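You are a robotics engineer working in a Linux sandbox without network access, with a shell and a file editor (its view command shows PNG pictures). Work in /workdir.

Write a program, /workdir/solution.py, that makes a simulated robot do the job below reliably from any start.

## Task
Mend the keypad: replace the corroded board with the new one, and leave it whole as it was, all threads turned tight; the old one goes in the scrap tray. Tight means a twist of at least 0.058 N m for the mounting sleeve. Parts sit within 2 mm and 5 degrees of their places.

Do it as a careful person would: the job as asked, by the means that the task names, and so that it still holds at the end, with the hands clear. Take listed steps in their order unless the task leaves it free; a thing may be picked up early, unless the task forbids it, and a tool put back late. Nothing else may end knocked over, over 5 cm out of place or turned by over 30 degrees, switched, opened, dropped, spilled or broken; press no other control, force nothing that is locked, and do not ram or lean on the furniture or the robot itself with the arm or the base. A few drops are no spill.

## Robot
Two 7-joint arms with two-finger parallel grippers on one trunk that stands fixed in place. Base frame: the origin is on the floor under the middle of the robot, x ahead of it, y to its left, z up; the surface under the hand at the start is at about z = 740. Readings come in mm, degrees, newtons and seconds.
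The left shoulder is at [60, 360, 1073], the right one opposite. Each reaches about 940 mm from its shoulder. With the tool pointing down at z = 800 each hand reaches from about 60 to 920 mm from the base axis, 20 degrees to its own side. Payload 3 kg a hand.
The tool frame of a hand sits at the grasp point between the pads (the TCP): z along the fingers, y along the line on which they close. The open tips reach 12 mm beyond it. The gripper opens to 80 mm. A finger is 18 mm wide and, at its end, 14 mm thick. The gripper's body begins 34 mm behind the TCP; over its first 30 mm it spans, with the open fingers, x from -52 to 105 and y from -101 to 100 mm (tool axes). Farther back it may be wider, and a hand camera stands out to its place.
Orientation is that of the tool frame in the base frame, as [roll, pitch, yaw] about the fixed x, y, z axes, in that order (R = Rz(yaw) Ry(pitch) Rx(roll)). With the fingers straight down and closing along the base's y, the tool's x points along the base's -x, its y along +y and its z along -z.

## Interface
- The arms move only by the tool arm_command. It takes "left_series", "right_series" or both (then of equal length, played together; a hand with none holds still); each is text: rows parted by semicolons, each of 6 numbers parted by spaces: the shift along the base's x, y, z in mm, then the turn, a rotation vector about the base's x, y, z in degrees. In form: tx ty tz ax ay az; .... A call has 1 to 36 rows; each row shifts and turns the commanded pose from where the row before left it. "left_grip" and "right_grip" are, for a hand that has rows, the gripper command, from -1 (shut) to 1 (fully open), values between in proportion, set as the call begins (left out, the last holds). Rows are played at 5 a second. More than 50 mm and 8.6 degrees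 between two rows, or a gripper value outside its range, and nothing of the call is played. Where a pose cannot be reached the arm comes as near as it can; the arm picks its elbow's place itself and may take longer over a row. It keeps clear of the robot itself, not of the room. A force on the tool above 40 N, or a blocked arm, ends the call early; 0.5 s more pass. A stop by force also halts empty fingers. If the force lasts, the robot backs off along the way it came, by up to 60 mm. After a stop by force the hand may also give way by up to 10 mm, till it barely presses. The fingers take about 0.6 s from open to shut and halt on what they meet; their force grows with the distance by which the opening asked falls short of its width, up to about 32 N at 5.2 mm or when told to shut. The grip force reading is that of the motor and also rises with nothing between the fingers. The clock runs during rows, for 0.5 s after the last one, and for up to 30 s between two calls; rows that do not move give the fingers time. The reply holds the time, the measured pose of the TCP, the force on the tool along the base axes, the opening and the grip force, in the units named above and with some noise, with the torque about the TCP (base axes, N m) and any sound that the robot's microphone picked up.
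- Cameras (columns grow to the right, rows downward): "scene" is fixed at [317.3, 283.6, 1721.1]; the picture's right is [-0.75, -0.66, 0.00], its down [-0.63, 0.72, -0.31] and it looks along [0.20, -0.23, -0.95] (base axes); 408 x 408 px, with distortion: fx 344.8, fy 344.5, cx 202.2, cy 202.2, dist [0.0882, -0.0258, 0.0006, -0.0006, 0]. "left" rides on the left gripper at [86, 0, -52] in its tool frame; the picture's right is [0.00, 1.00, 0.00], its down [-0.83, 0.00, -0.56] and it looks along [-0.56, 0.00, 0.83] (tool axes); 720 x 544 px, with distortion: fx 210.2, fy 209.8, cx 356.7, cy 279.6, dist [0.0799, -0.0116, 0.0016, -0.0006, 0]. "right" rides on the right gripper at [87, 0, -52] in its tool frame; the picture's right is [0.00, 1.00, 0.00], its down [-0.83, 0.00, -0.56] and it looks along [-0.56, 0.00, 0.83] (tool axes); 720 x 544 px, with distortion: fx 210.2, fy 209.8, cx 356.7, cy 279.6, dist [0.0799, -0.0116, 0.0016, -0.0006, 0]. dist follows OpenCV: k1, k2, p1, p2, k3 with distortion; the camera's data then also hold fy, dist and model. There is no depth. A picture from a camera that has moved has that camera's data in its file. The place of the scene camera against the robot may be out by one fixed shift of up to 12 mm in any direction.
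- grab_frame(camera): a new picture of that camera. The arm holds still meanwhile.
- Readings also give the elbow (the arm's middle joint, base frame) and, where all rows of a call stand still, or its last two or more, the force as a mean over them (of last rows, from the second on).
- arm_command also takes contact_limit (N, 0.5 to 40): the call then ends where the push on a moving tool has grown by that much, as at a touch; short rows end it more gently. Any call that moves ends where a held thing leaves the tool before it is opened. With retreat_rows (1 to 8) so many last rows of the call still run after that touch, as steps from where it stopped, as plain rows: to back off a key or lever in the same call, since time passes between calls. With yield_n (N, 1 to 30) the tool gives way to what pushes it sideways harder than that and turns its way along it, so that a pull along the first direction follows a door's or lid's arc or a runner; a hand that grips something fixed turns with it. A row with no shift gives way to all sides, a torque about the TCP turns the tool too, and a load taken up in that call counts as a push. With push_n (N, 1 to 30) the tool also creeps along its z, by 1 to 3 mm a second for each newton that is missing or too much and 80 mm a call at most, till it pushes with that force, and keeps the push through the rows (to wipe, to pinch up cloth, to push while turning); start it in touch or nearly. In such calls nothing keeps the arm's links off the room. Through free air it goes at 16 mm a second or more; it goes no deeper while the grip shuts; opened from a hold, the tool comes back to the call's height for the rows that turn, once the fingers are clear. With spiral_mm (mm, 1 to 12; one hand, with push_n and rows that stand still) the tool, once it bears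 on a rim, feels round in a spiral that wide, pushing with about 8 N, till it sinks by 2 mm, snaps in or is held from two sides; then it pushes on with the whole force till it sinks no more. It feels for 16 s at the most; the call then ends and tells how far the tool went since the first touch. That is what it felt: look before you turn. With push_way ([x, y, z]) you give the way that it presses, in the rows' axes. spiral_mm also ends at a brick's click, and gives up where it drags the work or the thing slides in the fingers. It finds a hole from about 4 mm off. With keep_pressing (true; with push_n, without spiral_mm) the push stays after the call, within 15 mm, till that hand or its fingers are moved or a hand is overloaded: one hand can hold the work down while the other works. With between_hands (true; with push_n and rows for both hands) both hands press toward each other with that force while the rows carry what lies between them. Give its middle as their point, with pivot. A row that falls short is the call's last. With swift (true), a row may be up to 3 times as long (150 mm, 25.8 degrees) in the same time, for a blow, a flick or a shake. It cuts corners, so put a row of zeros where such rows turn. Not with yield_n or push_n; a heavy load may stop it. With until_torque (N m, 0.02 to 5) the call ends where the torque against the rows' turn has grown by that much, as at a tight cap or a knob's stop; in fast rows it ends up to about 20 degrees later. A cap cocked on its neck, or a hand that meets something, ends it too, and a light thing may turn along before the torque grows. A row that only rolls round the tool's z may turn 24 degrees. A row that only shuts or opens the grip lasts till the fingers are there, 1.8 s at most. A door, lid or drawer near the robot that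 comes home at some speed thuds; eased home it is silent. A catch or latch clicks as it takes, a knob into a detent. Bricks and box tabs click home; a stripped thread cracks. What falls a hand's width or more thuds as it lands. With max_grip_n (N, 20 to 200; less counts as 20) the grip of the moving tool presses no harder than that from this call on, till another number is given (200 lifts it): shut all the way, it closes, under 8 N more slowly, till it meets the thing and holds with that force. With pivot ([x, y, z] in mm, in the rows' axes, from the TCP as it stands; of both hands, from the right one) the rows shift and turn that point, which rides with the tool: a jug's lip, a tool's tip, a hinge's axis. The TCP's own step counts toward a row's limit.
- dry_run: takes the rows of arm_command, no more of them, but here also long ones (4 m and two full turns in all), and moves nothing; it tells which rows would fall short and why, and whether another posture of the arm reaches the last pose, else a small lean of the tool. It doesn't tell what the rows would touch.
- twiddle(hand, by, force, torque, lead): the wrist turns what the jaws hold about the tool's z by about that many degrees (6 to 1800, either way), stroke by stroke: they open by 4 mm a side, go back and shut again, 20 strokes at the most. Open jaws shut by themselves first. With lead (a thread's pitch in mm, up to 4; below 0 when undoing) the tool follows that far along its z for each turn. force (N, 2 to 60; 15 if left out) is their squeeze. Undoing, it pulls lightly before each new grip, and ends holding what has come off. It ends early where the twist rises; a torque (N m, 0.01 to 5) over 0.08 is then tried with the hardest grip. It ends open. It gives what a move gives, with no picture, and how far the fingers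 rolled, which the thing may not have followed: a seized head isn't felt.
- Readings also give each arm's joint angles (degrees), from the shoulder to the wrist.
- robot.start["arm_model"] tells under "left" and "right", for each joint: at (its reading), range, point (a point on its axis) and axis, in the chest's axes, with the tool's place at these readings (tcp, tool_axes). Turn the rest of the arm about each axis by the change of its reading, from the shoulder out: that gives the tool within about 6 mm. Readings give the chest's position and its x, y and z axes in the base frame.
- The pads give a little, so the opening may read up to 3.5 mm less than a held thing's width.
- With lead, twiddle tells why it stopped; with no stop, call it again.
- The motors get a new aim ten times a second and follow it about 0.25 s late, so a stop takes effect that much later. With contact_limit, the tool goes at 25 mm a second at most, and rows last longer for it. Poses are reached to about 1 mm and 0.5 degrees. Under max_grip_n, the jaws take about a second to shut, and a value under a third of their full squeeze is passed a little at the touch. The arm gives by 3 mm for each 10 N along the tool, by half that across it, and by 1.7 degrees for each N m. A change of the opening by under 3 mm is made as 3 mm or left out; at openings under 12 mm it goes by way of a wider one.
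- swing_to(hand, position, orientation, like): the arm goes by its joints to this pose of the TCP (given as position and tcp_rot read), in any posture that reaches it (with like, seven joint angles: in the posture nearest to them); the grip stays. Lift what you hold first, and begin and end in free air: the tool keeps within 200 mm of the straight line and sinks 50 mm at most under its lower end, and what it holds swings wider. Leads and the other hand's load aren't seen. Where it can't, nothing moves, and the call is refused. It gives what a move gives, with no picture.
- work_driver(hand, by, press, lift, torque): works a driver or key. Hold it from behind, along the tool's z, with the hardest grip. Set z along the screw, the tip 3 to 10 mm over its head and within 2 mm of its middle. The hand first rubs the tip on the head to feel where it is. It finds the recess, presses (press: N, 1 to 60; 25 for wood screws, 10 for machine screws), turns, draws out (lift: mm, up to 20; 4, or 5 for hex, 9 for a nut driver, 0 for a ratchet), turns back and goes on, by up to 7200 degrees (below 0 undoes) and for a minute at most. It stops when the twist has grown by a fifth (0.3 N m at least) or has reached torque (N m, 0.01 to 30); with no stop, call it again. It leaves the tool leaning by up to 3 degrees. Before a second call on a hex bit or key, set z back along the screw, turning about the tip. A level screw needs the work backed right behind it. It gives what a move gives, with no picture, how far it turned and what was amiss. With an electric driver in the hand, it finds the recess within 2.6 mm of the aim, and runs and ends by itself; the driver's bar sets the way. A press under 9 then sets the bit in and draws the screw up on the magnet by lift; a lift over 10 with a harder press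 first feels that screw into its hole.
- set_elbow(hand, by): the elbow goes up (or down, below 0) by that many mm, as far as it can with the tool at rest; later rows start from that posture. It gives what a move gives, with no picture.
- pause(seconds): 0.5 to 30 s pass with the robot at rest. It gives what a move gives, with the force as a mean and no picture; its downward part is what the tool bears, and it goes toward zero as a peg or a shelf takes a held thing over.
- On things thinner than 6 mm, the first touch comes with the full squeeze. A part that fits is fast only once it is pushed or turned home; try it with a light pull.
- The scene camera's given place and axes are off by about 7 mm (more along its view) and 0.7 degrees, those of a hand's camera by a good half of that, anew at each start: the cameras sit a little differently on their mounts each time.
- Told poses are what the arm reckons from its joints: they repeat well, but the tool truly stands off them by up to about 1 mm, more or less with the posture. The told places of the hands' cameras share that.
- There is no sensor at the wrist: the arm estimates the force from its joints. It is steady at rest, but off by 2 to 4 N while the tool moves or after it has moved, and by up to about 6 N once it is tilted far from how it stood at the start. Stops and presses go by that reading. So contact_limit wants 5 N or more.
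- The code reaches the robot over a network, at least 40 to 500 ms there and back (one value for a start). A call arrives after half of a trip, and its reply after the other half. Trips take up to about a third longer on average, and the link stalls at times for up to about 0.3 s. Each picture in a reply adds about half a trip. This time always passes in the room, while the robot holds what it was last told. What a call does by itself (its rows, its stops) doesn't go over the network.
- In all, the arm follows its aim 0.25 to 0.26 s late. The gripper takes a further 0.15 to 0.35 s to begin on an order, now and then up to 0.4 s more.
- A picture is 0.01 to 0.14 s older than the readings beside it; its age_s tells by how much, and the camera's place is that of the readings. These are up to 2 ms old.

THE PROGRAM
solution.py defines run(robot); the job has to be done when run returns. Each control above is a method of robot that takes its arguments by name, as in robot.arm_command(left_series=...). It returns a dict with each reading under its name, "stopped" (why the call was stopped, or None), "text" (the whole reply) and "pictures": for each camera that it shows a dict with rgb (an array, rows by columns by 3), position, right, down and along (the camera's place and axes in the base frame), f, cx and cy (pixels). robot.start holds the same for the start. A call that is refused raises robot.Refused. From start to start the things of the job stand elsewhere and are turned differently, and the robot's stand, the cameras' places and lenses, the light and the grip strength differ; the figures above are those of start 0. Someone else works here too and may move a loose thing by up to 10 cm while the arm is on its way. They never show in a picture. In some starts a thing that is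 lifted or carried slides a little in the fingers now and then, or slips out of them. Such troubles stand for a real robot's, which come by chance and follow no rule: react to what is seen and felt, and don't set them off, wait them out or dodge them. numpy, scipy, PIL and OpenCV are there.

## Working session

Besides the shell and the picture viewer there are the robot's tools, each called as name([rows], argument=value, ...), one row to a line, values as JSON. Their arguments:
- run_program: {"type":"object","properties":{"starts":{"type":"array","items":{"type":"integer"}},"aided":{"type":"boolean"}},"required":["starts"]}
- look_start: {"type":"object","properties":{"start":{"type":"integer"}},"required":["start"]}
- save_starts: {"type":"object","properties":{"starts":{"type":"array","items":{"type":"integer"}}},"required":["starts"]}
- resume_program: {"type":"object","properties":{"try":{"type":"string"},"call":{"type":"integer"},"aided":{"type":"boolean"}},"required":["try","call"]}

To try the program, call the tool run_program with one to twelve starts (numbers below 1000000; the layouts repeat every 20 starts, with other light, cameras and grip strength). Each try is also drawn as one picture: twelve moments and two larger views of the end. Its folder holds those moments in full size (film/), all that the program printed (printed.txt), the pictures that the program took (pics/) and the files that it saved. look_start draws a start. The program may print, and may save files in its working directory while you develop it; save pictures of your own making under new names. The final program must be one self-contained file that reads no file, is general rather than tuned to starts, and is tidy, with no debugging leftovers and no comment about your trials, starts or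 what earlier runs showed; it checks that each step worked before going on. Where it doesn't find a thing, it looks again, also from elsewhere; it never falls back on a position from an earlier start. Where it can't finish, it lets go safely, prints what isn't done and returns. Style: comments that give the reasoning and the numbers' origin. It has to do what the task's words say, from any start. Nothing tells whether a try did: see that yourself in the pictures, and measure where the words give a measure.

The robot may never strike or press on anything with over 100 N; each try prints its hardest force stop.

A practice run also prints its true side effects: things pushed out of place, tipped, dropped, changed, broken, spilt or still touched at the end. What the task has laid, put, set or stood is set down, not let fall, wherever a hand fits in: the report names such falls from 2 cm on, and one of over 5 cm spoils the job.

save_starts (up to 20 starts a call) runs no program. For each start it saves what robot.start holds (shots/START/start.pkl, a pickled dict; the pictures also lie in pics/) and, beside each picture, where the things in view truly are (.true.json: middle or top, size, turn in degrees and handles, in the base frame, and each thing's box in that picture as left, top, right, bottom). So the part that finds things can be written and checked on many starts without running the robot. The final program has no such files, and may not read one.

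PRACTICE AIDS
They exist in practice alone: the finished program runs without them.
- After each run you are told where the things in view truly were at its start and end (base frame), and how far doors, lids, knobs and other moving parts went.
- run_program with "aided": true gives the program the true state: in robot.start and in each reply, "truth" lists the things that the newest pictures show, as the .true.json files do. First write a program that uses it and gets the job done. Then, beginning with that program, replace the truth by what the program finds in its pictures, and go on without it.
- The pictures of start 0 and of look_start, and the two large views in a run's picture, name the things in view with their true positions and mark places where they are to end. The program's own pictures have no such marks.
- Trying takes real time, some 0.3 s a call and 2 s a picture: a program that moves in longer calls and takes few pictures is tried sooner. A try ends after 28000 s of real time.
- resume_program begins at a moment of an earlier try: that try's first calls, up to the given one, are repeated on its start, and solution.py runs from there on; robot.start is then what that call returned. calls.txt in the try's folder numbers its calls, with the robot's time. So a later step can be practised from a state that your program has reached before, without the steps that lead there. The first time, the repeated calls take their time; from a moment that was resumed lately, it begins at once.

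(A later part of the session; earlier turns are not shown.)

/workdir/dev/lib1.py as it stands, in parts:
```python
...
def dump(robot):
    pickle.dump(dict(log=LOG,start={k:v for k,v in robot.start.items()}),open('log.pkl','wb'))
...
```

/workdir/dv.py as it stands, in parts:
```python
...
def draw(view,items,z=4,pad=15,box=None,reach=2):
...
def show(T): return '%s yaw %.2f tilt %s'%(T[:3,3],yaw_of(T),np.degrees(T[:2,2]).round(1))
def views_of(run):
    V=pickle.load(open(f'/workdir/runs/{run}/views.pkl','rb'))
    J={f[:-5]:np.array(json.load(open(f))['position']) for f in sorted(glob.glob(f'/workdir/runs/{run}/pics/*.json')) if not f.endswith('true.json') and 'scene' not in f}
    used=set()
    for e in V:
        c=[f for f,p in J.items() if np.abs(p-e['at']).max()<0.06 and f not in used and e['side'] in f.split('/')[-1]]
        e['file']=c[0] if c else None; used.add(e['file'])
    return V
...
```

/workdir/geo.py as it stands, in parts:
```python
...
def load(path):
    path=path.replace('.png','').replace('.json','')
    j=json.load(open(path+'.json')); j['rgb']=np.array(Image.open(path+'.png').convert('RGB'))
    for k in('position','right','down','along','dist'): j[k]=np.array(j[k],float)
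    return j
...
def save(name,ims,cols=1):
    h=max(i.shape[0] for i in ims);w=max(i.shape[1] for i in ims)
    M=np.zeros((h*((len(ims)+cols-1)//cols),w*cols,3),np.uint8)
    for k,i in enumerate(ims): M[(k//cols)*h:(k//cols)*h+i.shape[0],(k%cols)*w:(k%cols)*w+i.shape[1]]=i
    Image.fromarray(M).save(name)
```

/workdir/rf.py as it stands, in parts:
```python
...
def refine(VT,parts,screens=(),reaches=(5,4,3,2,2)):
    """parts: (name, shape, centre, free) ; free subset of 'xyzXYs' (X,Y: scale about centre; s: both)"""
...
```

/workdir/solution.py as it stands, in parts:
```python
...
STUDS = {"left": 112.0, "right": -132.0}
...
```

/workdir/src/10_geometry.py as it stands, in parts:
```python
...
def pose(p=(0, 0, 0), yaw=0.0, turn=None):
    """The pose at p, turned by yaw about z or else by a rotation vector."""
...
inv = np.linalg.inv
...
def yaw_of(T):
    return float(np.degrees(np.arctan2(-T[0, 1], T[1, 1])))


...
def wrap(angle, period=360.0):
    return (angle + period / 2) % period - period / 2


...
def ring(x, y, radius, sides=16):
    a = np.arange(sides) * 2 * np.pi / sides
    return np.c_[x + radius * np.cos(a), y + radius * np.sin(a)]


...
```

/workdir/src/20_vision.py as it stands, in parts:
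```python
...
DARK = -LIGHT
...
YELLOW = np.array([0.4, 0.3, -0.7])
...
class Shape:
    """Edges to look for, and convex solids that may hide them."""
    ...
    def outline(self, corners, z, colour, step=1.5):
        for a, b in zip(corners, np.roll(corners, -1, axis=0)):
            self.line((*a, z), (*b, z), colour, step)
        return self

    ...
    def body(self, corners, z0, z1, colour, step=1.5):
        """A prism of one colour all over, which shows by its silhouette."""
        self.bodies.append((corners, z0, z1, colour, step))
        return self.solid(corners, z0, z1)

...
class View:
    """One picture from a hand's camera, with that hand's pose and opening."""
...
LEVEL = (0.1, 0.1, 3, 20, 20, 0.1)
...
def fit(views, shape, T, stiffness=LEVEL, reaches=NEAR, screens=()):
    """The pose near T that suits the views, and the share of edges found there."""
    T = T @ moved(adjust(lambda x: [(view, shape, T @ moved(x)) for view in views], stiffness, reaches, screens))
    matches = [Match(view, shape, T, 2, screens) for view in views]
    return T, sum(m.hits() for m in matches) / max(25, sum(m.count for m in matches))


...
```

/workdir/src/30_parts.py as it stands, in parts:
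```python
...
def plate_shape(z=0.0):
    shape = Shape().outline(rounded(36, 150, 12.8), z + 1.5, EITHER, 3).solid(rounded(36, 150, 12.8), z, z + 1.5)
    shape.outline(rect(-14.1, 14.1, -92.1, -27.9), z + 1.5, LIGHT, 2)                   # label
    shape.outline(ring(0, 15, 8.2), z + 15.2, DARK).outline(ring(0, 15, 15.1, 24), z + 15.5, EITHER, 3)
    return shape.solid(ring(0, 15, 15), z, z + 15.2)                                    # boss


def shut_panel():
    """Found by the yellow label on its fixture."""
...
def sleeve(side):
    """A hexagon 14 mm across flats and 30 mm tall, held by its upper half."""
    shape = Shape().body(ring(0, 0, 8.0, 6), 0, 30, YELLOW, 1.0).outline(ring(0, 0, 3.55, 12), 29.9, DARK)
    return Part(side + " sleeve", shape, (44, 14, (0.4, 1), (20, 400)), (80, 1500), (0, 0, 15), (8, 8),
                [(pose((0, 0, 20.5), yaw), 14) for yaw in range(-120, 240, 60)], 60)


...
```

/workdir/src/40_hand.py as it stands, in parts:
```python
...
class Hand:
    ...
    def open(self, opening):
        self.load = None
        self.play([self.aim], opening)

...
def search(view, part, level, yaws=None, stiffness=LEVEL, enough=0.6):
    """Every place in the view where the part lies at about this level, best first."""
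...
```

```bash
cd /workdir && cat src/50_job.py; cat mk.sh; cat dev/log.py
```

```text
# ---------------------------------------------------------------- the job

TRAVEL = 88.0   # an empty hand's height over the bench: its tips clear the sleeves by 19 mm
CARRY = 48.0    # a carried part's: just over the studs, so that nothing can fall far
STROKE = 180.0  # three flats of a sleeve's hexagon


class Job:
    def __init__(self, robot):
        self.left, self.right = Hand(robot, "left"), Hand(robot, "right")
        self.panel, self.tray = shut_panel(), tray()
        self.sleeves = {side: sleeve(side) for side in STUDS}
        self.plate, self.retainer = plate(), retainer()
        self.new = board("new board", GREEN, (145, 30, (0.25, 1), (15, 200)))
        self.old = board("corroded board", EITHER, (52, 16, (0.3, 1), (25, 150)))
        self.working = None

    @property
    def bench(self):
        return self.panel.pose[2, 3]

    def over(self, x, y, z, yaw=0.0):
        return self.panel.pose @ pose((x, y, z), yaw)

    # ------------------------------------------------------------ getting about

    def travel(self, hand, T, opening=None):
        """Takes an empty hand up, across and down to T."""
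        if self.working not in (None, hand):
            self.rest(self.working)
        self.working = hand
        high = self.bench + TRAVEL
        stops = [T]
        if apart(hand.aim, T) > 25 or abs(wrap(yaw_of(T) - yaw_of(hand.aim))) > 20:
            stops = [at_height(S, high) for S in (hand.aim, T) if S[2, 3] < high - 1] + [T]
            if hand.aim[2, 3] < high - 1:   # the fingers may still be round something
                hand.move(stops.pop(0))
        if hand.move(*stops, opening=opening):
            raise Mishap("the hand was stopped on its way")

    def rest(self, hand):
        """Out of the other hand's way, beside the panel."""
        self.working = None
        self.travel(hand, self.over(-130, 400 * hand.sign, 150))
        self.working = None

    def carry(self, hand, held, T):
        """Takes the held part up, across and to T."""
        part = hand.aim @ held
        high = max(self.bench + CARRY, T[2, 3])
        stops = [at_height(T, high), T]
        if part[2, 3] < high - 1:
            stops.insert(0, at_height(part, high))
        if hand.move(*[S @ inv(held) for S in stops], pace=20):
            raise Mishap("it was stopped on its way")

    # ------------------------------------------------------------ finding things

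    def survey(self):
        """Finds the panel, and calibrates each camera over its own sleeve."""
        for hand in (self.left, self.right):
            lookout = pose((420, 240 * hand.sign, BENCH + 240))
            hand.move(at_height(lookout, max(hand.place[2], BENCH + 270)), lookout, opening=80)
            for shift in (0, -40, -80):     # dark things behind the pads can mislead
                if shift:
                    hand.move(pose((shift, 0, 0)) @ lookout)
                if hand.find_pads():
                    break
        for x, y in ((420, 240), (360, 120), (480, 120), (420, 360)):
            self.left.move(pose((x, y, BENCH + 240)))
            found = search(self.left.look(), self.panel, BENCH, np.arange(-45, 46, 3), enough=0.5)
            if found:
                break
        else:
            raise Trouble("the panel is not to be seen")
        self.panel.pose = found[0][0]
        self.working = self.right
        for hand in (self.left, self.right):
            self.calibrate(hand)

    def calibrate(self, hand):
        for x in (-60, -90, -30):
            self.travel(hand, self.over(x, STUDS[hand.side] / 2, 130))
            found = search(hand.look(), self.panel, self.bench, yaw_of(self.panel.pose) + np.arange(-3, 4), enough=0.5)
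            if not found:
                continue
            self.panel.pose, views = found[0][0], []
            for yaw, opening in ((-120, 80), (-30, 50), (60, 26)):
                hand.move(self.over(0, STUDS[hand.side], 100, yaw * hand.sign), opening=opening)
                views.append(hand.look())
            T = hand.calibrate(views, self.panel.shape, self.panel.pose)
            if T is not None:
                self.panel.pose = T
                return
        raise Trouble(f"the {hand.side} camera cannot be calibrated")

    def track_panel(self, view, shape, screens=()):
        """The panel has 2 mm of play in its fixture, and each arm errs in its own
        way, so it is measured afresh from wherever a hand is about to work."""
        T, share = fit([view], shape, self.panel.pose, (0.7, 0.7, 3, 30, 30, 2), NEAR, screens)
        if share > 0.5 and apart(T, self.panel.pose) < 6:
            self.panel.pose = levelled(T)
        return share > 0.5

    def recognise(self, view, part, T, screens=()):
        """The part's pose if it is within a few millimetres of T, else None."""
        T, share = fit([view], part.shape, T, LOOSE, WIDE, screens)
        if tilt_of(T) < (8 if part.period == 60 else 2):    # within the fit's own scatter
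            T, share = fit([view], part.shape, levelled(T), LEVEL, NEAR, screens)
        return T if share > 0.55 else None

    def seek(self, part, hand):
        """Looks for the part from above its last place, then from all round."""
        last = part.pose if part.pose is not None else self.over(-60, 270 * hand.sign, 0)
        start = apply(inv(self.panel.pose), last[:3, 3])
        other = self.left if hand is self.right else self.right
        lookouts = [(hand, min(start[0], 40) - 50, start[1], 170), (hand, -150, start[1], 210),
                    (hand, -20, 280 * hand.sign, 210), (hand, -130, 0, 210), (hand, -20, 0, 170),
                    (other, -130, 250 * other.sign, 210), (hand, -150, 380 * hand.sign, 210)]
        twins = [twin.pose for twin in self.sleeves.values() if twin is not part and part.period == 60]
        for looker, x, y, z in lookouts:
            if not looker.reaches(self.over(x, y, z)):
                continue
            self.travel(looker, self.over(x, y, z), 80)
            found = [T for T, _ in search(looker.look(), part, self.bench, stiffness=LOOSE, enough=0.65)
                     if -8 < T[2, 3] - self.bench < 60 and tilt_of(T) < 50
                     and all(apart(T, twin) > 12 for twin in twins)]
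            if found:
                part.pose = found[0]
                return
        raise Trouble(f"the {part.name} is not to be found")

    def free_spot(self, hand, part, x, y):
        """The pose on the bare bench, before the panel, nearest to (x, y)."""
        taken = [(self.panel.pose, FIXTURE)]
        for other in (*self.sleeves.values(), self.plate, self.retainer):
            if other is not part and other.pose is not None:
                taken.append((other.pose, rect(-other.half[0], other.half[0], -other.half[1], other.half[1])))
        for look_y in (0.5 * y, 200 * hand.sign):
            self.travel(hand, self.over(-130, look_y, 200), 80)
            room = Plan(hand.look(), self.bench).room(taken)
            spots = [self.over(a, b, 0) for a, b, _ in sorted(
                lattice(np.arange(BENCH_EDGE + 20 + part.half[0], -60, 5), np.arange(-300, 350, 5), [0]),
                key=lambda p: np.hypot(p[0] - x, p[1] - y))]
            for T in spots:
                # 14 mm to spare for the fingers; sleeves need more, being narrower than they.
                if hand.reaches(T) and room(T, np.maximum(np.add(part.half, 10), (22, 30))):
                    return T
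        raise Trouble(f"there is no room for the {part.name}")

    # ------------------------------------------------------------ handling parts

    def choose_grasp(self, hand, part, goal):
        """The grasp that the wrist allows at both ends, turned least. Far turns
        would bring the hand's long side near the leaflet."""
        def cost(grasp):
            ends = [part.pose @ grasp] + ([] if part.period == 60 else [goal @ grasp])
            if not all(hand.reaches(T) for T in ends):
                return np.inf
            return sum(abs(yaw_of(T)) ** 2 for T in ends) - yaw_of(grasp) * (part is self.retainer) * 100
        grasp, width = min(part.grasps, key=lambda item: cost(item[0]))
        return (grasp, width) if cost(grasp) < np.inf else (None, None)

    def take(self, hand, part, goal):
        """Grips the part, which may have been moved since it was last seen.
        Returns its pose in the hand."""
        for _ in range(6):
            if part.pose is None:
                self.seek(part, hand)
            grasp, width = self.choose_grasp(hand, part, goal)
            if grasp is None:
                raise Trouble(f"the {part.name} is out of reach")
            self.travel(hand, part.pose @ raised(grasp, 28), width + 11)
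            view = hand.look()
            T = self.recognise(view, part, part.pose)
            if T is None:
                self.seek(part, hand)
                continue
            near = apart(T, part.pose) < 5 and np.linalg.norm(turn_between(T, part.pose)) < 8
            part.pose = T
            if near:
                break
        else:
            raise Mishap("it does not lie still")
        hand.move(part.pose @ raised(grasp, 13))
        up = part.pose[:3, 2]
        if hand.feel(-13 * up, 8):
            if ((hand.place - (part.pose @ grasp)[:3, 3]) @ up) > 2.5:
                raise Mishap("the fingers met something")
            hand.move(pose(up) @ hand.aim)
        hand.shut()
        if abs(hand.opening - width) > 2.5:
            hand.open(width + 11)
            raise Mishap("the fingers did not close on its handle")
        hand.load = width
        held = inv(hand.pose) @ part.pose
        # Closing centres the handle between the pads and squares it to them.
        return pose((held[0, 3] - inv(grasp)[0, 3], 0, held[2, 3] - inv(grasp)[2, 3])) @ inv(grasp)

    def in_hand(self, view, part, held):
        """Where the part is in the hand now: it may have slid."""
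        def terms(x):
            return [(view, part.shape, view.hand @ moved(x) @ held)]
        x = adjust(terms, (0.5, 1.5, 0.5, 1.5, 0.4, 1.0), WIDE)
        match = Match(*terms(x)[0], 2)
        if match.hits() < 0.45 * max(25, match.count):
            return None
        return moved(x) @ held

    def lift(self, hand, part, held):
        """Raises the part straight up to the carrying height."""
        by = self.bench + CARRY - part.pose[2, 3]
        if hand.feel((0, 0, min(by, 18)), 15):
            raise Mishap("it sticks")
        hand.move(raised(hand.aim, max(0, by - 18)), pace=15)
        seen = self.in_hand(hand.look(), part, held)
        return held if seen is None else seen

    def aimed(self, hand, part, held, goal):
        """The goal; for a sleeve, turned so that the hand ends at yaw 0."""
        return pose(goal[:3, 3], yaw_of(held)) if part.period == 60 else goal

    def set_down(self, hand, part, held, goal):
        goal = self.aimed(hand, part, held, goal)
        self.carry(hand, held, raised(goal, 12))
        seen = self.in_hand(hand.look(), part, held)
        held = held if seen is None else seen
        hand.move(raised(goal, 7) @ inv(held))
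        hand.feel((0, 0, -12))
        part.pose = levelled(hand.pose @ held)
        self.let_go(hand)

    def let_go(self, hand):
        hand.open(hand.opening + 9)
        hand.move(raised(hand.aim, 28), pace=15)

    def insert(self, hand, part, held, seat, top, landmarks):
        """Lowers the part to its seat over pins or studs whose tips are at the height top."""
        lead = top - seat[2, 3]
        self.carry(hand, held, raised(self.aimed(hand, part, held, self.panel.pose @ seat), lead + 6))
        for _ in range(4):
            view = hand.look()
            seen = self.in_hand(view, part, held)
            held = held if seen is None else seen
            if landmarks is not None:
                self.track_panel(view, landmarks, [(part.shape, view.hand @ held)])
            goal = self.aimed(hand, part, held, self.panel.pose @ seat) @ inv(held)
            hand.settle(raised(goal, lead + 2))
            hand.feel((0, 0, -lead - 5))
            if hand.place[2] - goal[2, 3] > 2.5:
                hand.play([hand.aim] * 5, push_n=6, spiral_mm=3, push_way=[0, 0, -1])
            if hand.place[2] - goal[2, 3] < 2.5:
                part.pose = self.panel.pose @ seat
                return self.let_go(hand)
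            hand.move(at_height(hand.aim, goal[2, 3] + lead + 6), pace=8)
        raise Mishap("it does not go on")

    def attempt(self, hand, part, action):
        """Runs the action, and begins it afresh after a mishap."""
        for _ in range(5):
            try:
                return action()
            except Mishap as mishap:
                print(f"{part.name}: {mishap}")
                if hand.load:
                    hand.feel((0, 0, -70))
                self.let_go(hand)
        raise Trouble(f"the {part.name} keeps going wrong")

    def confirm(self, hand, part, goal, within, depth):
        T = self.recognise(hand.look(), part, goal)
        if T is None or apart(T, goal) > within or abs(T[2, 3] - goal[2, 3]) > depth or tilt_of(T) > 3:
            part.pose = goal if T is None else T
            raise Mishap("it does not lie where it should")
        part.pose = T

    def park(self, hand, part, spot, held=None):
        def action():
            grip = self.lift(hand, part, self.take(hand, part, spot) if held is None or not hand.load else held)
            self.set_down(hand, part, grip, spot)
            self.confirm(hand, part, part.pose, 8, 3)
        self.attempt(hand, part, action)

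    def mount(self, hand, part, seat, top, landmarks):
        def action():
            held = self.lift(hand, part, self.take(hand, part, self.panel.pose @ seat))
            self.insert(hand, part, held, seat, top, landmarks)
            self.confirm(hand, part, part.pose, 2, 2)
        self.attempt(hand, part, action)

    # ------------------------------------------------------------ threads

    def stroke_ends(self, hand, part):
        """The hand's poses at a stroke's clockwise and anticlockwise end, both
        square to the flats and well within the wrist's range."""
        yaw = wrap(yaw_of(part.pose), 60) - 30 * hand.sign
        grip = raised(part.pose, 20.5)[:3, 3]
        return pose(grip, yaw - STROKE / 2), pose(grip, yaw + STROKE / 2)

    def unscrew(self, hand):
        part = self.sleeves[hand.side]
        spot = self.free_spot(hand, part, -85, 185 * hand.sign)
        part.pose = self.over(0, STUDS[hand.side], SLEEVE_SEAT)
        held = self.take(hand, part, spot)
        start, _ = self.stroke_ends(hand, part)
        for k in range(8):
            hand.open(24)
            hand.roll(hand.winding(start) - hand.winding(hand.aim))
            hand.move(raised(start, min(THREAD, k * PITCH * STROKE / 360)))
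            hand.shut()
            hand.roll(STROKE, PITCH)
        hand.load = 14
        part.pose = hand.aim @ pose((0, 0, -20.5))
        self.park(hand, part, spot, pose((0, 0, -20.5)))

    def screw(self, hand):
        part = self.sleeves[hand.side]
        self.mount(hand, part, pose((0, STUDS[hand.side], SLEEVE_SEAT + THREAD)), STUD_TOP, self.plate_on)
        _, start = self.stroke_ends(hand, part)
        hand.move(raised(start, 28), start, opening=24)
        for k in range(12):
            hand.shut(20)
            flats, end = hand.opening, hand.winding(start) - STROKE
            while hand.winding(hand.aim) - end > 5:
                stopped = hand.roll(end - hand.winding(hand.aim), PITCH, 12, until_torque=0.2)
                for _ in range(3 if stopped else 0):
                    if hand.opening < flats + 0.35:
                        hand.roll(-8)
                if hand.opening >= flats + 0.35:
                    print("tight after", k, hand.winding(start) - hand.winding(hand.aim))
                    return self.let_go(hand)
            hand.open(24)
            hand.roll(hand.winding(start) - hand.winding(hand.aim))
            hand.move(start)
        raise Trouble("not tight")

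    # ------------------------------------------------------------ the steps

    def look_at_housing(self, hand, y, yaw=0.0):
        self.travel(hand, self.over(0, y, 66, yaw), 60)
        if not self.track_panel(hand.look(), housing_shape()):
            print("housing not seen")

    def remove_plate(self):
        spot = self.free_spot(self.left, self.plate, -107, 0)
        self.plate.pose = self.panel.pose @ PLATE_SEAT
        self.park(self.left, self.plate, spot)

    def remove_retainer(self):
        spot = self.free_spot(self.right, self.retainer, -100, -70)
        self.look_at_housing(self.right, -70)
        self.retainer.pose = self.panel.pose @ RETAINER_SEAT
        self.park(self.right, self.retainer, spot)

    def scrap_old_board(self):
        self.seek(self.tray, self.left)
        self.old.pose = self.panel.pose @ BOARD_SEAT
        self.park(self.left, self.old, pose(self.tray.pose[:3, 3] * (1, 1, 0) + (0, 0, self.bench + 3), wrap(yaw_of(self.tray.pose), 180)))

    def fit_new_board(self):
        self.look_at_housing(self.right, -70)
        self.mount(self.right, self.new, BOARD_SEAT, PIN_TOP, housing_shape())

    def fit_retainer(self):
        self.mount(self.right, self.retainer, RETAINER_SEAT, PIN_TOP + 3, housing_shape())

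    def fit_plate(self):
        self.look_at_housing(self.left, 15)
        self.mount(self.left, self.plate, PLATE_SEAT, STUD_TOP, None)
        self.plate_on = plate_shape(PLATE_SEAT[2, 3])

    def steps(self):
        return [("find the panel", self.survey),
                ("take off the right sleeve", lambda: self.unscrew(self.right)),
                ("take off the left sleeve", lambda: self.unscrew(self.left)),
                ("take off the back plate", self.remove_plate),
                ("take out the retainer", self.remove_retainer),
                ("put the corroded board in the scrap tray", self.scrap_old_board),
                ("put in the new board", self.fit_new_board),
                ("put back the retainer", self.fit_retainer),
                ("put back the back plate", self.fit_plate),
                ("screw the left sleeve tight", lambda: self.screw(self.left)),
                ("screw the right sleeve tight", lambda: self.screw(self.right))]


def run(robot):
    job = Job(robot)
    for name, step in job.steps():
        step()
    job.rest(job.working)
#!/bin/sh
cd /workdir; cat src/*.py "$@" dev/log.py > solution.py; python -m pyflakes solution.py 2>/dev/null | head; python -c "import ast;ast.parse(open('solution.py').read())"


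# ======== dev logging
import pickle, sys, traceback
np.set_printoptions(precision=2,suppress=True,linewidth=220)
_LOG=open('log.txt','w'); _VIEWS=[]; _TRUTH=[[]]; _N=[0]
def note(*a): print(*a,file=_LOG,flush=True)
def show(T): return '%s y%.2f t%s'%(T[:3,3],yaw_of(T),np.degrees(T[:2,2]).round(1))
def _where(k=2):
    f=sys._getframe(k); names=[]
    while f and len(names)<9:
        n=f.f_code.co_name
        if n not in('play','_call','<module>','_look','run','_run','read','<listcomp>','<genexpr>','<lambda>'): names.append(n)
        if n in('run','_run'): break
        f=f.f_back
    return '<'.join(names[:4])
class _Spy:
    def __init__(s,robot): s._r=robot; s.start=robot.start; s.Refused=robot.Refused; _TRUTH[0]=robot.start.get('truth',[])
    def __getattr__(s,name):
        f=getattr(s._r,name)
        def _call(**kw):
            r=f(**kw); _N[0]+=1
            if name=='grab_frame': s.pic=r['pictures'][kw['camera']]; _TRUTH[0]=r.get('truth',[]); return r
            if name=='dry_run': note(_N[0],'dry',r['text'][:200]); return r
            side=kw.get('hand') or ('left' if 'left_series' in kw else 'right')
            extra=[l[:170] for l in r['text'].split('\n') if not l.startswith(('left_','right_','chest','time','left joints','right joints','truth'))]
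            rows=kw.get(side+'_series','').count(';')+1
            opt={k:round(v,2) if isinstance(v,float) else v for k,v in kw.items() if not k.endswith('series')}
            note(_N[0],'t%.0f'%r['time'],_where(),side[0],name if name!='arm_command' else 'r%d'%rows,opt or '',r[side+'_position'],'y%.1f'%wrap(r[side+'_tcp_rot'][2]-180),'w',r[side+'_gripper_width'],'g',r[side+'_grasp_force'],'F',r[side+'_wrist_force'],'M',r[side+'_moment'],extra or '')
            return r
        return _call
_plain_look=Hand.look
def _look(self):
    v=_plain_look(self)
    _VIEWS.append(dict(n=_N[0],tag=_where(),side=self.side,hand=v.hand,mount=self.mount,w=self.opening,at=np.array(self.robot.pic['position']),truth=_TRUTH[0]))
    pickle.dump(_VIEWS,open('views.pkl','wb')); note(_N[0],'look',len(_VIEWS)-1,_where(),self.side[0])
    return v
Hand.look=_look
def tget(name): return [t for t in _TRUTH[0] if t['name']==name and 'centre' in t]
def tr(*names):
    for t in _TRUTH[0]:
        if 'centre' in t and any(n in t['name'] for n in names): note('    T',t['name'],t['centre'],t['yaw'],t['tilt'])
_run=run
def run(robot):
    try: _run(_Spy(robot))
    except Exception: note(traceback.format_exc()); print(traceback.format_exc()[-600:])
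```

```bash
cd /workdir && cat dv.py rf.py; cat t14.py; ls runs; ls runs/008_start0
```

```text
import glob, json, pickle, os, time, sys
_src=''.join(open(f).read() for f in sorted(glob.glob('/workdir/src/*.py')))
exec(compile(_src,'solution_src','exec'))
from PIL import Image
from geo import load, save
np.set_printoptions(precision=2,suppress=True,linewidth=160)
class FakeRobot:
    def __init__(s,start): s.start=start; s.next=None
    def grab_frame(s,camera): return dict(pictures={camera:s.next})
def view_of(hand,pic,w):
    hand.robot.next=pic; hand.opening=w; return hand.look()
def draw(view,items,z=4,pad=15,box=None,reach=2):
    ms=[Match(view,it[0],it[1],reach,*it[2:]) for it in items]
    if box is None:
        P=np.vstack([m.pixel for m in ms]) if sum(m.count for m in ms) else np.array([[0,0],[700,500]])
        box=(max(0,int(P[:,0].min())-pad),max(0,int(P[:,1].min())-pad),min(720,int(P[:,0].max())+pad),min(544,int(P[:,1].max())+pad))
    l,t,r,b=box
    im=cv2.resize(np.clip(view.image[t:b,l:r],0,255).astype(np.uint8),None,fx=z,fy=z,interpolation=cv2.INTER_CUBIC)
    for m in ms:
        for p,o,w in zip(m.pixel,m.off,m.weight):
            q=((p-(l,t)+0.5)*z-0.5)
            cv2.circle(im,(int(round(q[0])),int(round(q[1]))),1,(0,255,255) if abs(o)<0.9 and w>0.3 else (255,0,255),-1)
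    return im
def ortho(view,T,x0,x1,y0,y1,z,s=6,grid=10,gain=1):
    xs=np.arange(x1,x0,-1/s); ys=np.arange(y1,y0,-1/s)
    X,Y=np.meshgrid(xs,ys,indexing='ij'); P=apply(T,np.stack([X,Y,np.full(X.shape,z)],-1))
    im=view.sample(view.project(P)); im=np.clip(255*(np.maximum(im,0)/255)**(1/gain),0,255).astype(np.uint8)
    for x in np.arange(np.ceil(x0/grid)*grid,x1,grid):
        r=int(round((x1-x)*s)); cv2.putText(im,'%d'%x,(2,r+4),0,0.4,(255,255,0),1)
        for y in np.arange(np.ceil(y0/grid)*grid,y1,grid): cv2.circle(im,(int(round((y1-y)*s)),r),1,(0,255,255),-1)
    for y in np.arange(np.ceil(y0/grid)*grid,y1,grid):
        k=int(round((y1-y)*s)); cv2.putText(im,'%d'%y,(k-10,12),0,0.4,(255,255,0),1)
    return im
def show(T): return '%s yaw %.2f tilt %s'%(T[:3,3],yaw_of(T),np.degrees(T[:2,2]).round(1))
def views_of(run):
    V=pickle.load(open(f'/workdir/runs/{run}/views.pkl','rb'))
    J={f[:-5]:np.array(json.load(open(f))['position']) for f in sorted(glob.glob(f'/workdir/runs/{run}/pics/*.json')) if not f.endswith('true.json') and 'scene' not in f}
    used=set()
    for e in V:
        c=[f for f,p in J.items() if np.abs(p-e['at']).max()<0.06 and f not in used and e['side'] in f.split('/')[-1]]
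        e['file']=c[0] if c else None; used.add(e['file'])
    return V
def mk(e):
    v=View(load(e['file']),e['hand'],e['mount'],e['w']); v.info=e; return v
from dv import *
def refine(VT,parts,screens=(),reaches=(5,4,3,2,2)):
    """parts: (name, shape, centre, free) ; free subset of 'xyzXYs' (X,Y: scale about centre; s: both)"""
    for name,sh,c,free in parts:
        def A(x):
            M=np.eye(4); d=dict(zip(free,x)); c3=np.array([c[0],c[1],0.])
            M[0,0]=1+0.1*(d.get('X',0)+d.get('s',0)); M[1,1]=1+0.1*(d.get('Y',0)+d.get('s',0))
            M[:3,3]=c3-M[:3,:3]@c3+[d.get(k,0) for k in 'xyz']; return M
        def terms(x): return [(v,sh,T@A(x)) for v,T in VT]
        x=adjust(terms,[.3]*len(free),reaches)
        ms=[Match(v,s,T,2) for v,s,T in terms(x)]
        n=sum(m.count for m in ms)
        print('%-14s'%name,{k:round(float(1+0.1*v if k in 'XYs' else v),3) for k,v in zip(free,x)},'n',n,'hit %.2f'%(sum(m.hits() for m in ms)/max(n,1)))
from dv import *
M=pickle.load(open('dev/mounts.pkl','rb'))
for s in [0,1,2,3,4,5,6,9,10,15,16,19]:
    d=pickle.load(open(f'runs/007_start{s}/log.pkl','rb')); r=FakeRobot(d['start']); h=Hand(r,'left'); h.mount=UPRIGHT@M[s,'left']
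    o=[]
    for e in d['log']:
        if e['side']=='left' and e['tag'] in('over','tray'):
            v=view_of(h,e['pic'],e['w']); f=search(v,tray(),740,None,LOOSE); t=[t for t in d['start']['truth'] if t['name']=='scrap tray' and 'centre' in t][0]
            o.append('%s y%.1f t%.1f %.2f'%((f[0][0][:3,3]-t['centre']+(0,0,14)).round(1),wrap(yaw_of(f[0][0]),180),tilt_of(f[0][0]),f[0][1]) if f else None)
    print(s,o)
V=views_of('008_start6')
for e in V[3:]:
    v=mk(e); t=[t for t in e['truth'] if t['name']=='mounting sleeve' and t['centre'][1]>0]
    if not t or e['n']<13: continue
    t=t[0]; T0=pose(np.array(t['centre'])-(0,0,15),t['yaw']+90); S=sleeve('l').shape
    T,q=fit([v],S,T0,LOOSE,WIDE); T2,q2=fit([v],S,T0,LEVEL,WIDE)
    print(e['n'],e['w'],(T[:3,3]-T0[:3,3]),np.degrees(T[:2,2]),'%.1f %.2f'%(wrap(yaw_of(T)-yaw_of(T0),60),q),'| in hand',(inv(v.hand)@T)[:3,3],(inv(v.hand)@T2)[:3,3],'%.2f'%q2)
save('pics/a.png',[draw(mk(e),[(S,fit([mk(e)],S,pose(np.array(t['centre'])-(0,0,15),t['yaw']+90),LOOSE,WIDE)[0])],z=5,box=(290,260,430,440)) for e in [V[k] for k in (6,10,11,12,16,-1)] for t in [t for t in e['truth'] if t['name']=='mounting sleeve' and t['centre'][1]>0]],3)
002_start0
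003_start0
004_start0
005_start0
006_start0
007_start0
007_start1
007_start10
007_start15
007_start16
007_start19
007_start2
007_start3
007_start4
007_start5
007_start6
007_start9
008_start0
008_start3
008_start4
008_start5
008_start6
008_start9
calls.txt
film
film.png
log.txt
pics
printed.txt
solution.py
views.pkl
```

```bash
cd /workdir && cat dev/x1.py 2>/dev/null | head -120; ls dev; grep -n "look" runs/008_start6/log.txt | head -40
```

```text
def run(robot):
    kind={510:'A',486:'B',473:'C',641:'D',648:'E',495:'F'}[int([t for t in robot.start['truth'] if t['name']=='new board'][0]['centre'][0])]
    note('kind',kind); side='left' if kind=='E' else 'right'
    H,PP=prepare(robot,(side,)); h=H[side]; P=PP[side]; at=P@pose((0,STUDS[side],50))
    def grab(yaw,dz=0,**kw):
        h.move(at@pose((0,0,dz),yaw),opening=24); h.settle(at@pose((0,0,dz),yaw)); h.grip(0,**kw)
    def peek():
        h.look(); tr('sleeve','panel')
    h.move(at@pose((0,0,30)),opening=24)
    if kind=='A':
        grab(0)
        for k in range(5): h.roll(2)
        peek()
        for k in range(25): h.roll(-2)
        peek()
        for k in range(6): h.roll(-8)
        peek(); h.grip(24); peek()
    if kind=='B':
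        for thr,rate in ((0.05,4),(0.08,4),(0.12,4),(0.08,12),(0.15,12),(0.1,20)):
            y=tget('mounting sleeve'); grab(0); h.roll(100); h.roll(-170,rate=rate,until_torque=thr); note('stop at',thr,rate,yaw_of(h.pose),h.twist); peek()
            h.take=robot.pause(seconds=0.5); y=yaw_of(h.pose); h.grip(24); peek()
            at=at@pose(yaw=wrap(y-yaw_of(at),60))
    if kind=='C':
        grab(0); h.roll(60); h.grip(24); grab(0)
        h.read(robot.twiddle(hand=side,by=90,force=25,torque=0.07,lead=1)); peek()
        h.read(robot.twiddle(hand=side,by=30,force=25,torque=0.12,lead=1)); peek()
        h.read(robot.twiddle(hand=side,by=30,force=40,torque=0.3,lead=1)); peek()
    if kind=='F':
        grab(0,max_grip_n=20)
        for k in range(12): h.roll(-4)
        peek()
        for k in range(5): h.roll(-10)
        h.grip(24); peek()
    if kind in 'DE':
        lo=-60 if side=='right' else -120
        for k in range(7):
            grab(lo,0.5*k); h.roll(180,1.0)
            if k<6: h.grip(24); h.roll(-180)
            if k in(0,4,5): peek()
        peek(); h.roll(60,1.0); top=h.pose
        for dz in (1,2,4): h.move(top@pose((0,0,dz)))
        peek(); h.move(top@pose((0,0,16)),pace=5); h.roll(-180 if side=='right' else -120); peek()
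        up=at@pose((0,0,19),yaw_of(h.pose)-yaw_of(at))
        for d in ((0,0),(0.7,0),(-0.7,0),(0,1.2),(0,-1.2),(2,0),(0,-3)):
            T=pose((*d,0))@up; h.move(T); h.settle(T)
            s=h.move(h.pose@pose((0,0,-22)),pace=2,contact_limit=6); note('offset',d,'stop',s,h.place-at[:3,3]); peek()
            h.move(pose((0,0,up[2,3]-h.place[2]))@h.pose,pace=5)
        T=pose((2.5,1.5,-3))@up; h.move(T)
        h.play([h.pose]*10,push_n=6,spiral_mm=4); note('spiral',h.place-at[:3,3]); peek()
        h.grip(24); peek()
    h.move(h.pose@pose((0,0,40)),opening=30); h.look()
cal0.pkl
cal1.pkl
e1.py
e2.py
e3.py
e4.py
e5.py
lib0.py
lib1.py
log.py
m0r.pkl
mounts.pkl
x1.py
x_common.py
3:2 look 0 find_pads<prepare l
6:4 look 1 find_pads<prepare r
8:5 look 2 prepare l
12:8 look 3 prepare l
14:10 look 4 prepare l
16:12 look 5 prepare l
31:23 look 6 peek l
72:60 look 7 peek l
86:70 look 8 peek l
96:76 look 9 peek l
105:81 look 10 peek l
112:84 look 11 peek l
124:91 look 12 peek l
137:99 look 13 peek l
149:106 look 14 peek l
162:114 look 15 peek l
171:118 look 16 peek l
181:123 look 17 peek l
194:131 look 18 peek l
203:135 look 19 peek l
209:137 look 20 peek l
215:139 look 21  l
```

```bash
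cd /workdir && cat > t15.py <<'E'
from rf import *
VT=[];ims=[]
for s in (0,3,4,5,6,9):
    V=views_of(f'008_start{s}')
    es=V[3:6]
    mount=V[6]['mount']
    vs=[View(load(e['file']),e['hand'],mount,e['w']) for e in es]
    t=[t for t in es[0]['truth'] if 'panel' in t['name'] or 'back' in t['name']]
    tp=[t for t in es[0]['truth'] if t['name']=='mounting sleeve' and 'centre' in t]
    side=es[0]['side']
    P=search(vs[1],shut_panel(),740,np.arange(-10,11,2),enough=0.4)
    if not P: print(s,'none'); continue
    P,q=fit(vs,plate_shape(28),P[0][0],LEVEL)
    t=min(tp,key=lambda t:abs(t['centre'][1]-(P@pose((0,STUDS[side],0)))[1,3]))
    T=P@pose((0,STUDS[side],29.5),wrap(t['yaw']+90-yaw_of(P),60))
    S=sleeve('l').shape
    T2,q2=fit(vs,S,T,(0.1,0.1,30,30,30,0.1))
    print(s,side,show(P),'%.2f'%q,t['centre'],t['yaw'],t['size'] if 'size' in t else '',show(inv(P)@T2),'%.2f'%q2)
    VT+=[(v,T2) for v in vs]
    if s in(3,6): ims+=[draw(v,[(S,T2)],z=9,pad=8) for v in vs]
pickle.dump([(v.hand,T) for v,T in VT],open('/tmp/x.pkl','wb'))
h=ring(0,0,8.0,6)
class Only(Shape):
    def __init__(s,kind): super().__init__(); s.kind=kind; s.body(h,0,30,YELLOW,0.7)
    def edges(s,eye):
        p,a,c=super().edges(eye)
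        k={'top':p[:,2]>29.9,'foot':p[:,2]<0.1,'side':abs(a[:,2])>0.9}[s.kind]
        return p[k],a[k],c[k]
refine(VT,[('top',Only('top'),(0,0),'z'),('top',Only('top'),(0,0),'zs'),('foot',Only('foot'),(0,0),'z'),('foot',Only('foot'),(0,0),'zs'),('side',Only('side'),(0,0),'s'),
 ('bore',Shape().outline(ring(0,0,3.55,12),29.9,DARK,0.7),(0,0),'zs')])
save('pics/a.png',ims,3)
E
python t15.py
```

```text
0 right [644.49 100.28 739.23] yaw 0.00 tilt [0. 0.] 0.86 [645.0, -32.0, 784.0] -90.0 [14.0, 16.0, 30.0] [  -0.43 -132.23   29.5 ] yaw -7.28 tilt [0. 0.] 0.63
3 right [644.41 100.21 740.72] yaw 0.46 tilt [-0. -0.] 0.55 [645.0, -32.0, 784.0] -90.0 [14.0, 16.0, 30.0] [  -0.7  -132.13   29.5 ] yaw -6.43 tilt [0. 0.] 0.39
4 right [644.58  -0.5  740.66] yaw -0.01 tilt [0.  0.1] 0.81 [645.0, -132.0, 784.0] -90.0 [14.0, 16.0, 30.0] [  -0.4  -132.15   29.5 ] yaw -2.89 tilt [0. 0.] 0.51Traceback (most recent call last):
  File "/workdir/t15.py", line 6, in <module>
    mount=V[6]['mount']
          ~^^^
IndexError: list index out of range
```

View /workdir/pics/a.png

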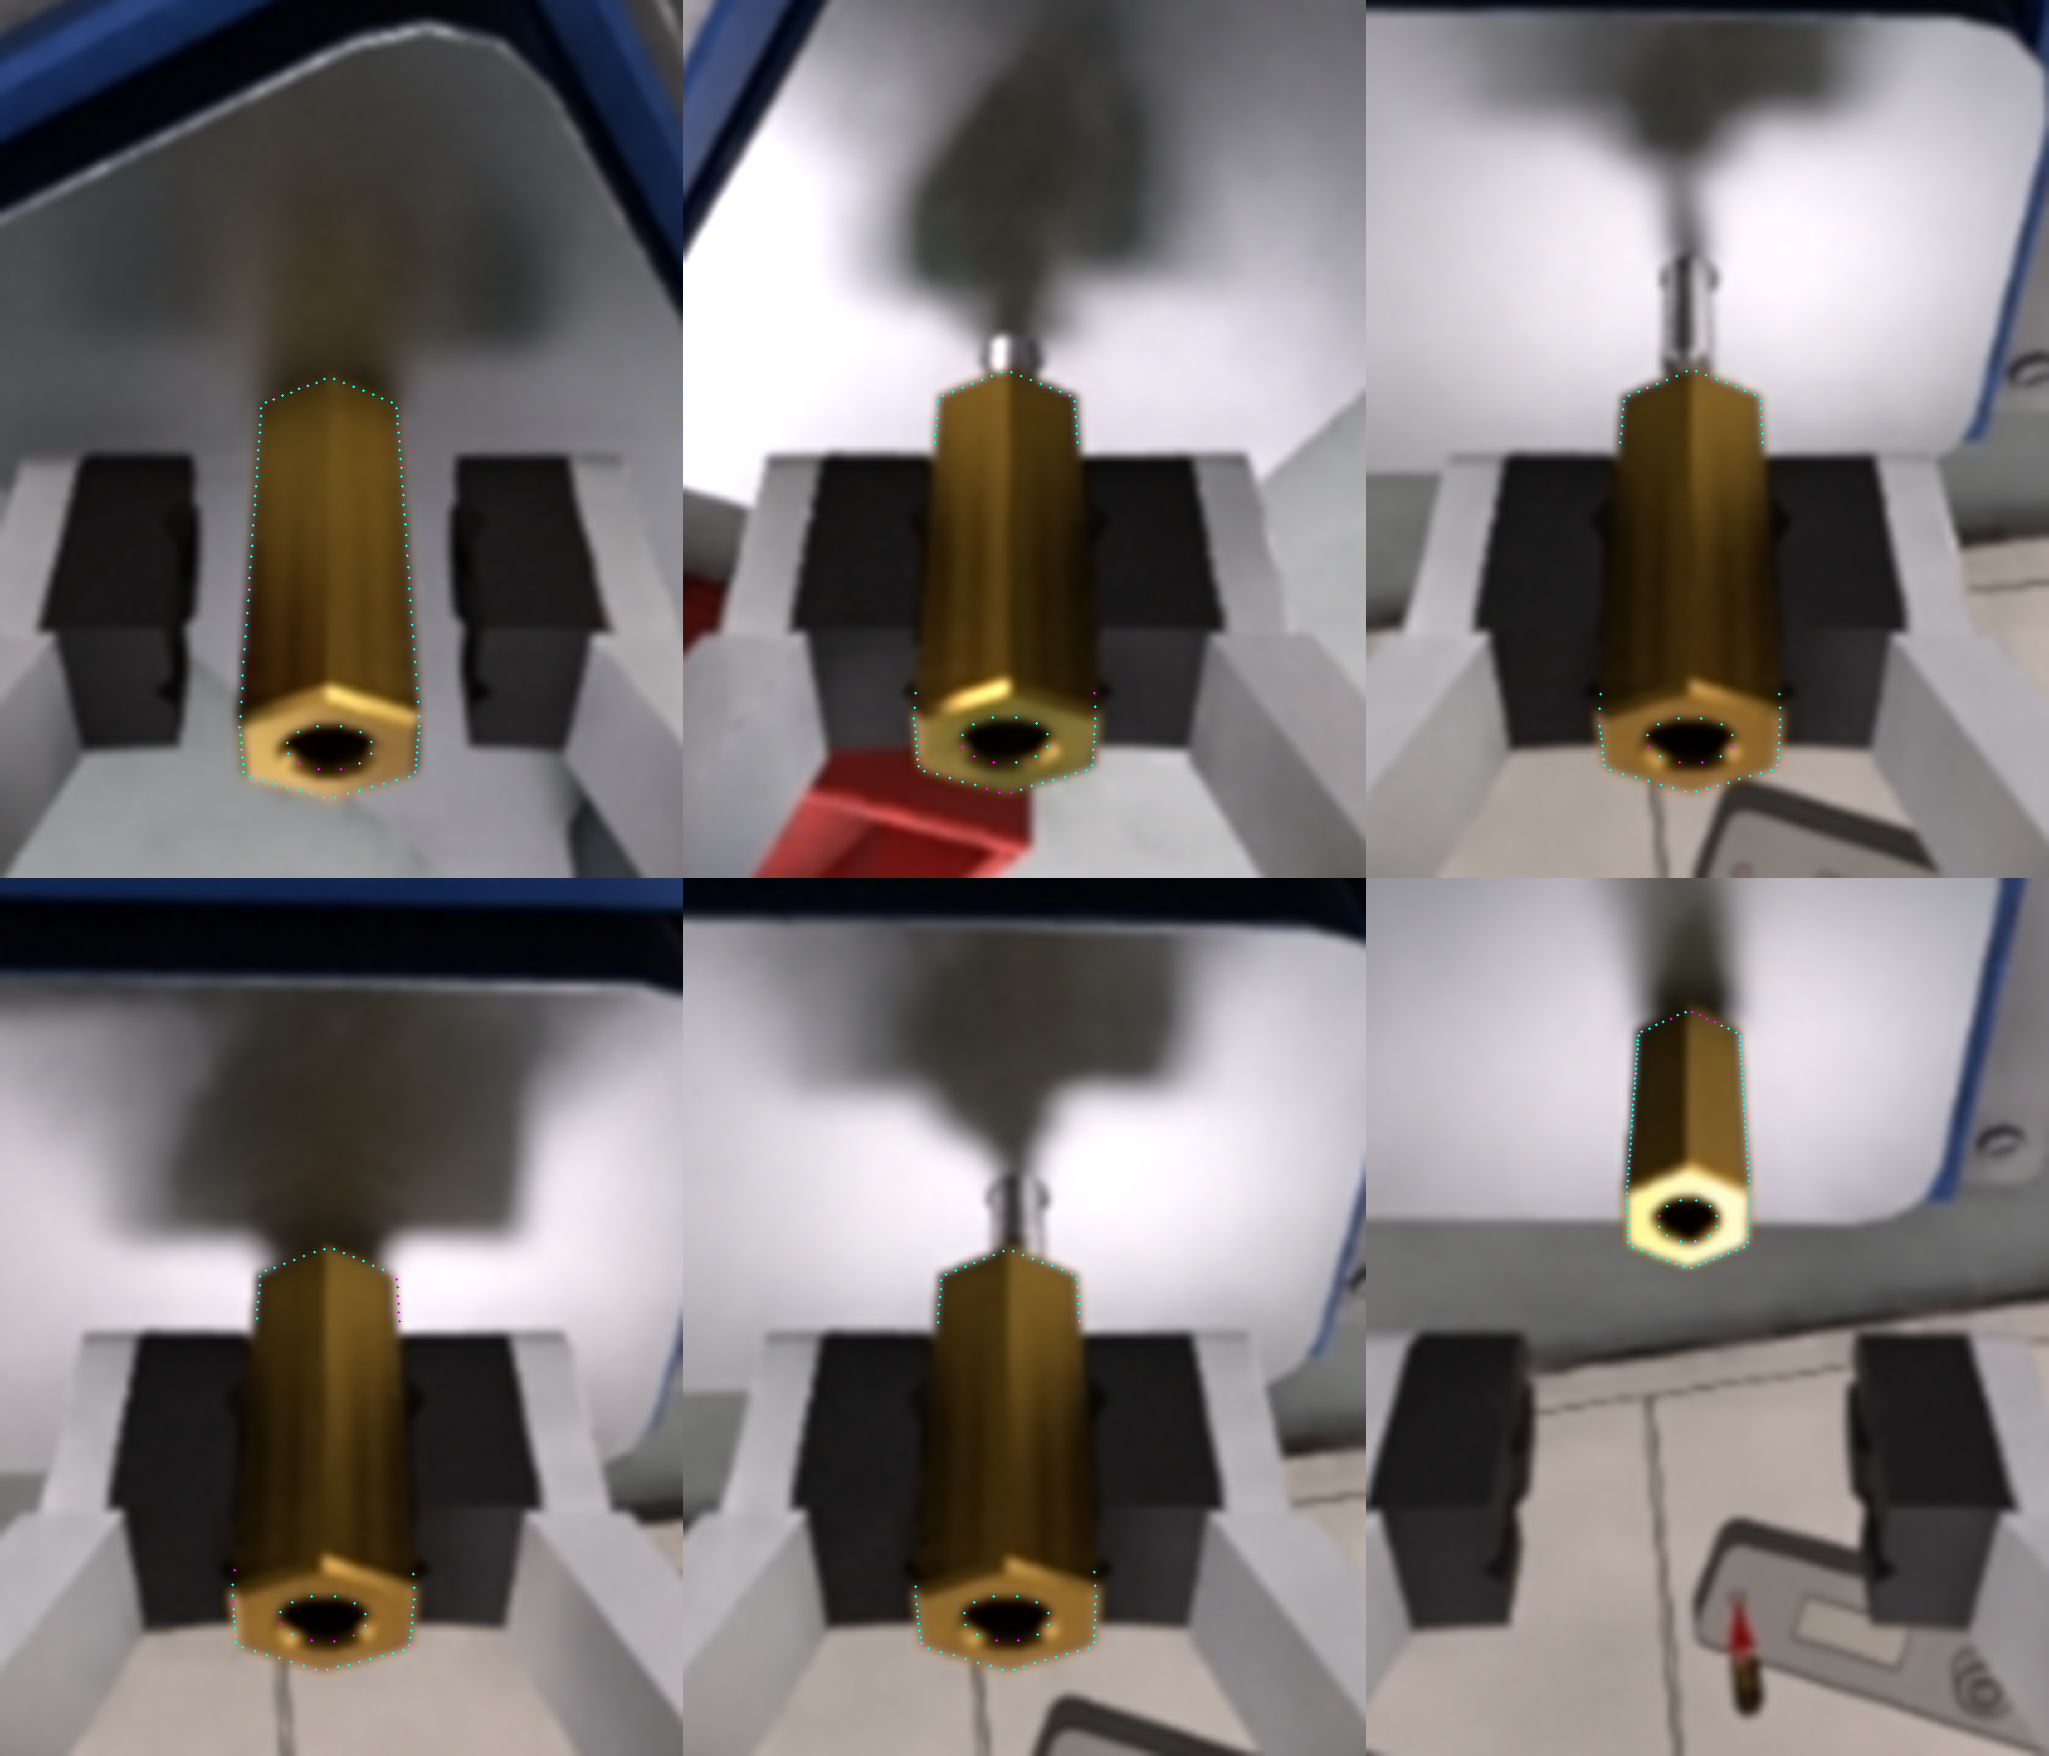

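```bash
cd /workdir && sed -i 's/for s in (0,3,4,5,6,9):/for s in (0,3,4,6,9):/' t15.py && python t15.py
```

```text
0 right [644.49 100.28 739.23] yaw 0.00 tilt [0. 0.] 0.86 [645.0, -32.0, 784.0] -90.0 [14.0, 16.0, 30.0] [  -0.43 -132.23   29.5 ] yaw -7.28 tilt [0. 0.] 0.63
3 right [644.41 100.21 740.72] yaw 0.46 tilt [-0. -0.] 0.55 [645.0, -32.0, 784.0] -90.0 [14.0, 16.0, 30.0] [  -0.7  -132.13   29.5 ] yaw -6.43 tilt [0. 0.] 0.39
4 right [644.58  -0.5  740.66] yaw -0.01 tilt [0.  0.1] 0.81 [645.0, -132.0, 784.0] -90.0 [14.0, 16.0, 30.0] [  -0.4  -132.15   29.5 ] yaw -2.89 tilt [0. 0.] 0.51
6 left [594.92   0.49 739.23] yaw -0.03 tilt [ 0. -0.] 0.79 [595.0, 112.0, 784.0] -90.0 [14.0, 16.0, 30.0] [ -0.48 112.07  29.5 ] yaw 4.90 tilt [ 0. -0.] 0.66
9 right [595.01 150.31 739.07] yaw 0.17 tilt [ 0. -0.] 0.74 [595.0, 18.0, 784.0] -90.0 [14.0, 16.0, 30.0] [  -0.48 -132.55   29.5 ] yaw -2.68 tilt [0. 0.] 0.52
top            {'z': -0.95} n 550 hit 0.76
top            {'z': -0.906, 's': 0.997} n 550 hit 0.75
foot           {'z': 0.946} n 440 hit 0.44
foot           {'z': -0.333, 's': 0.921} n 462 hit 0.46
side           {'s': 0.99} n 1260 hit 0.66
bore           {'z': -0.597, 's': 0.935} n 360 hit 0.71
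```

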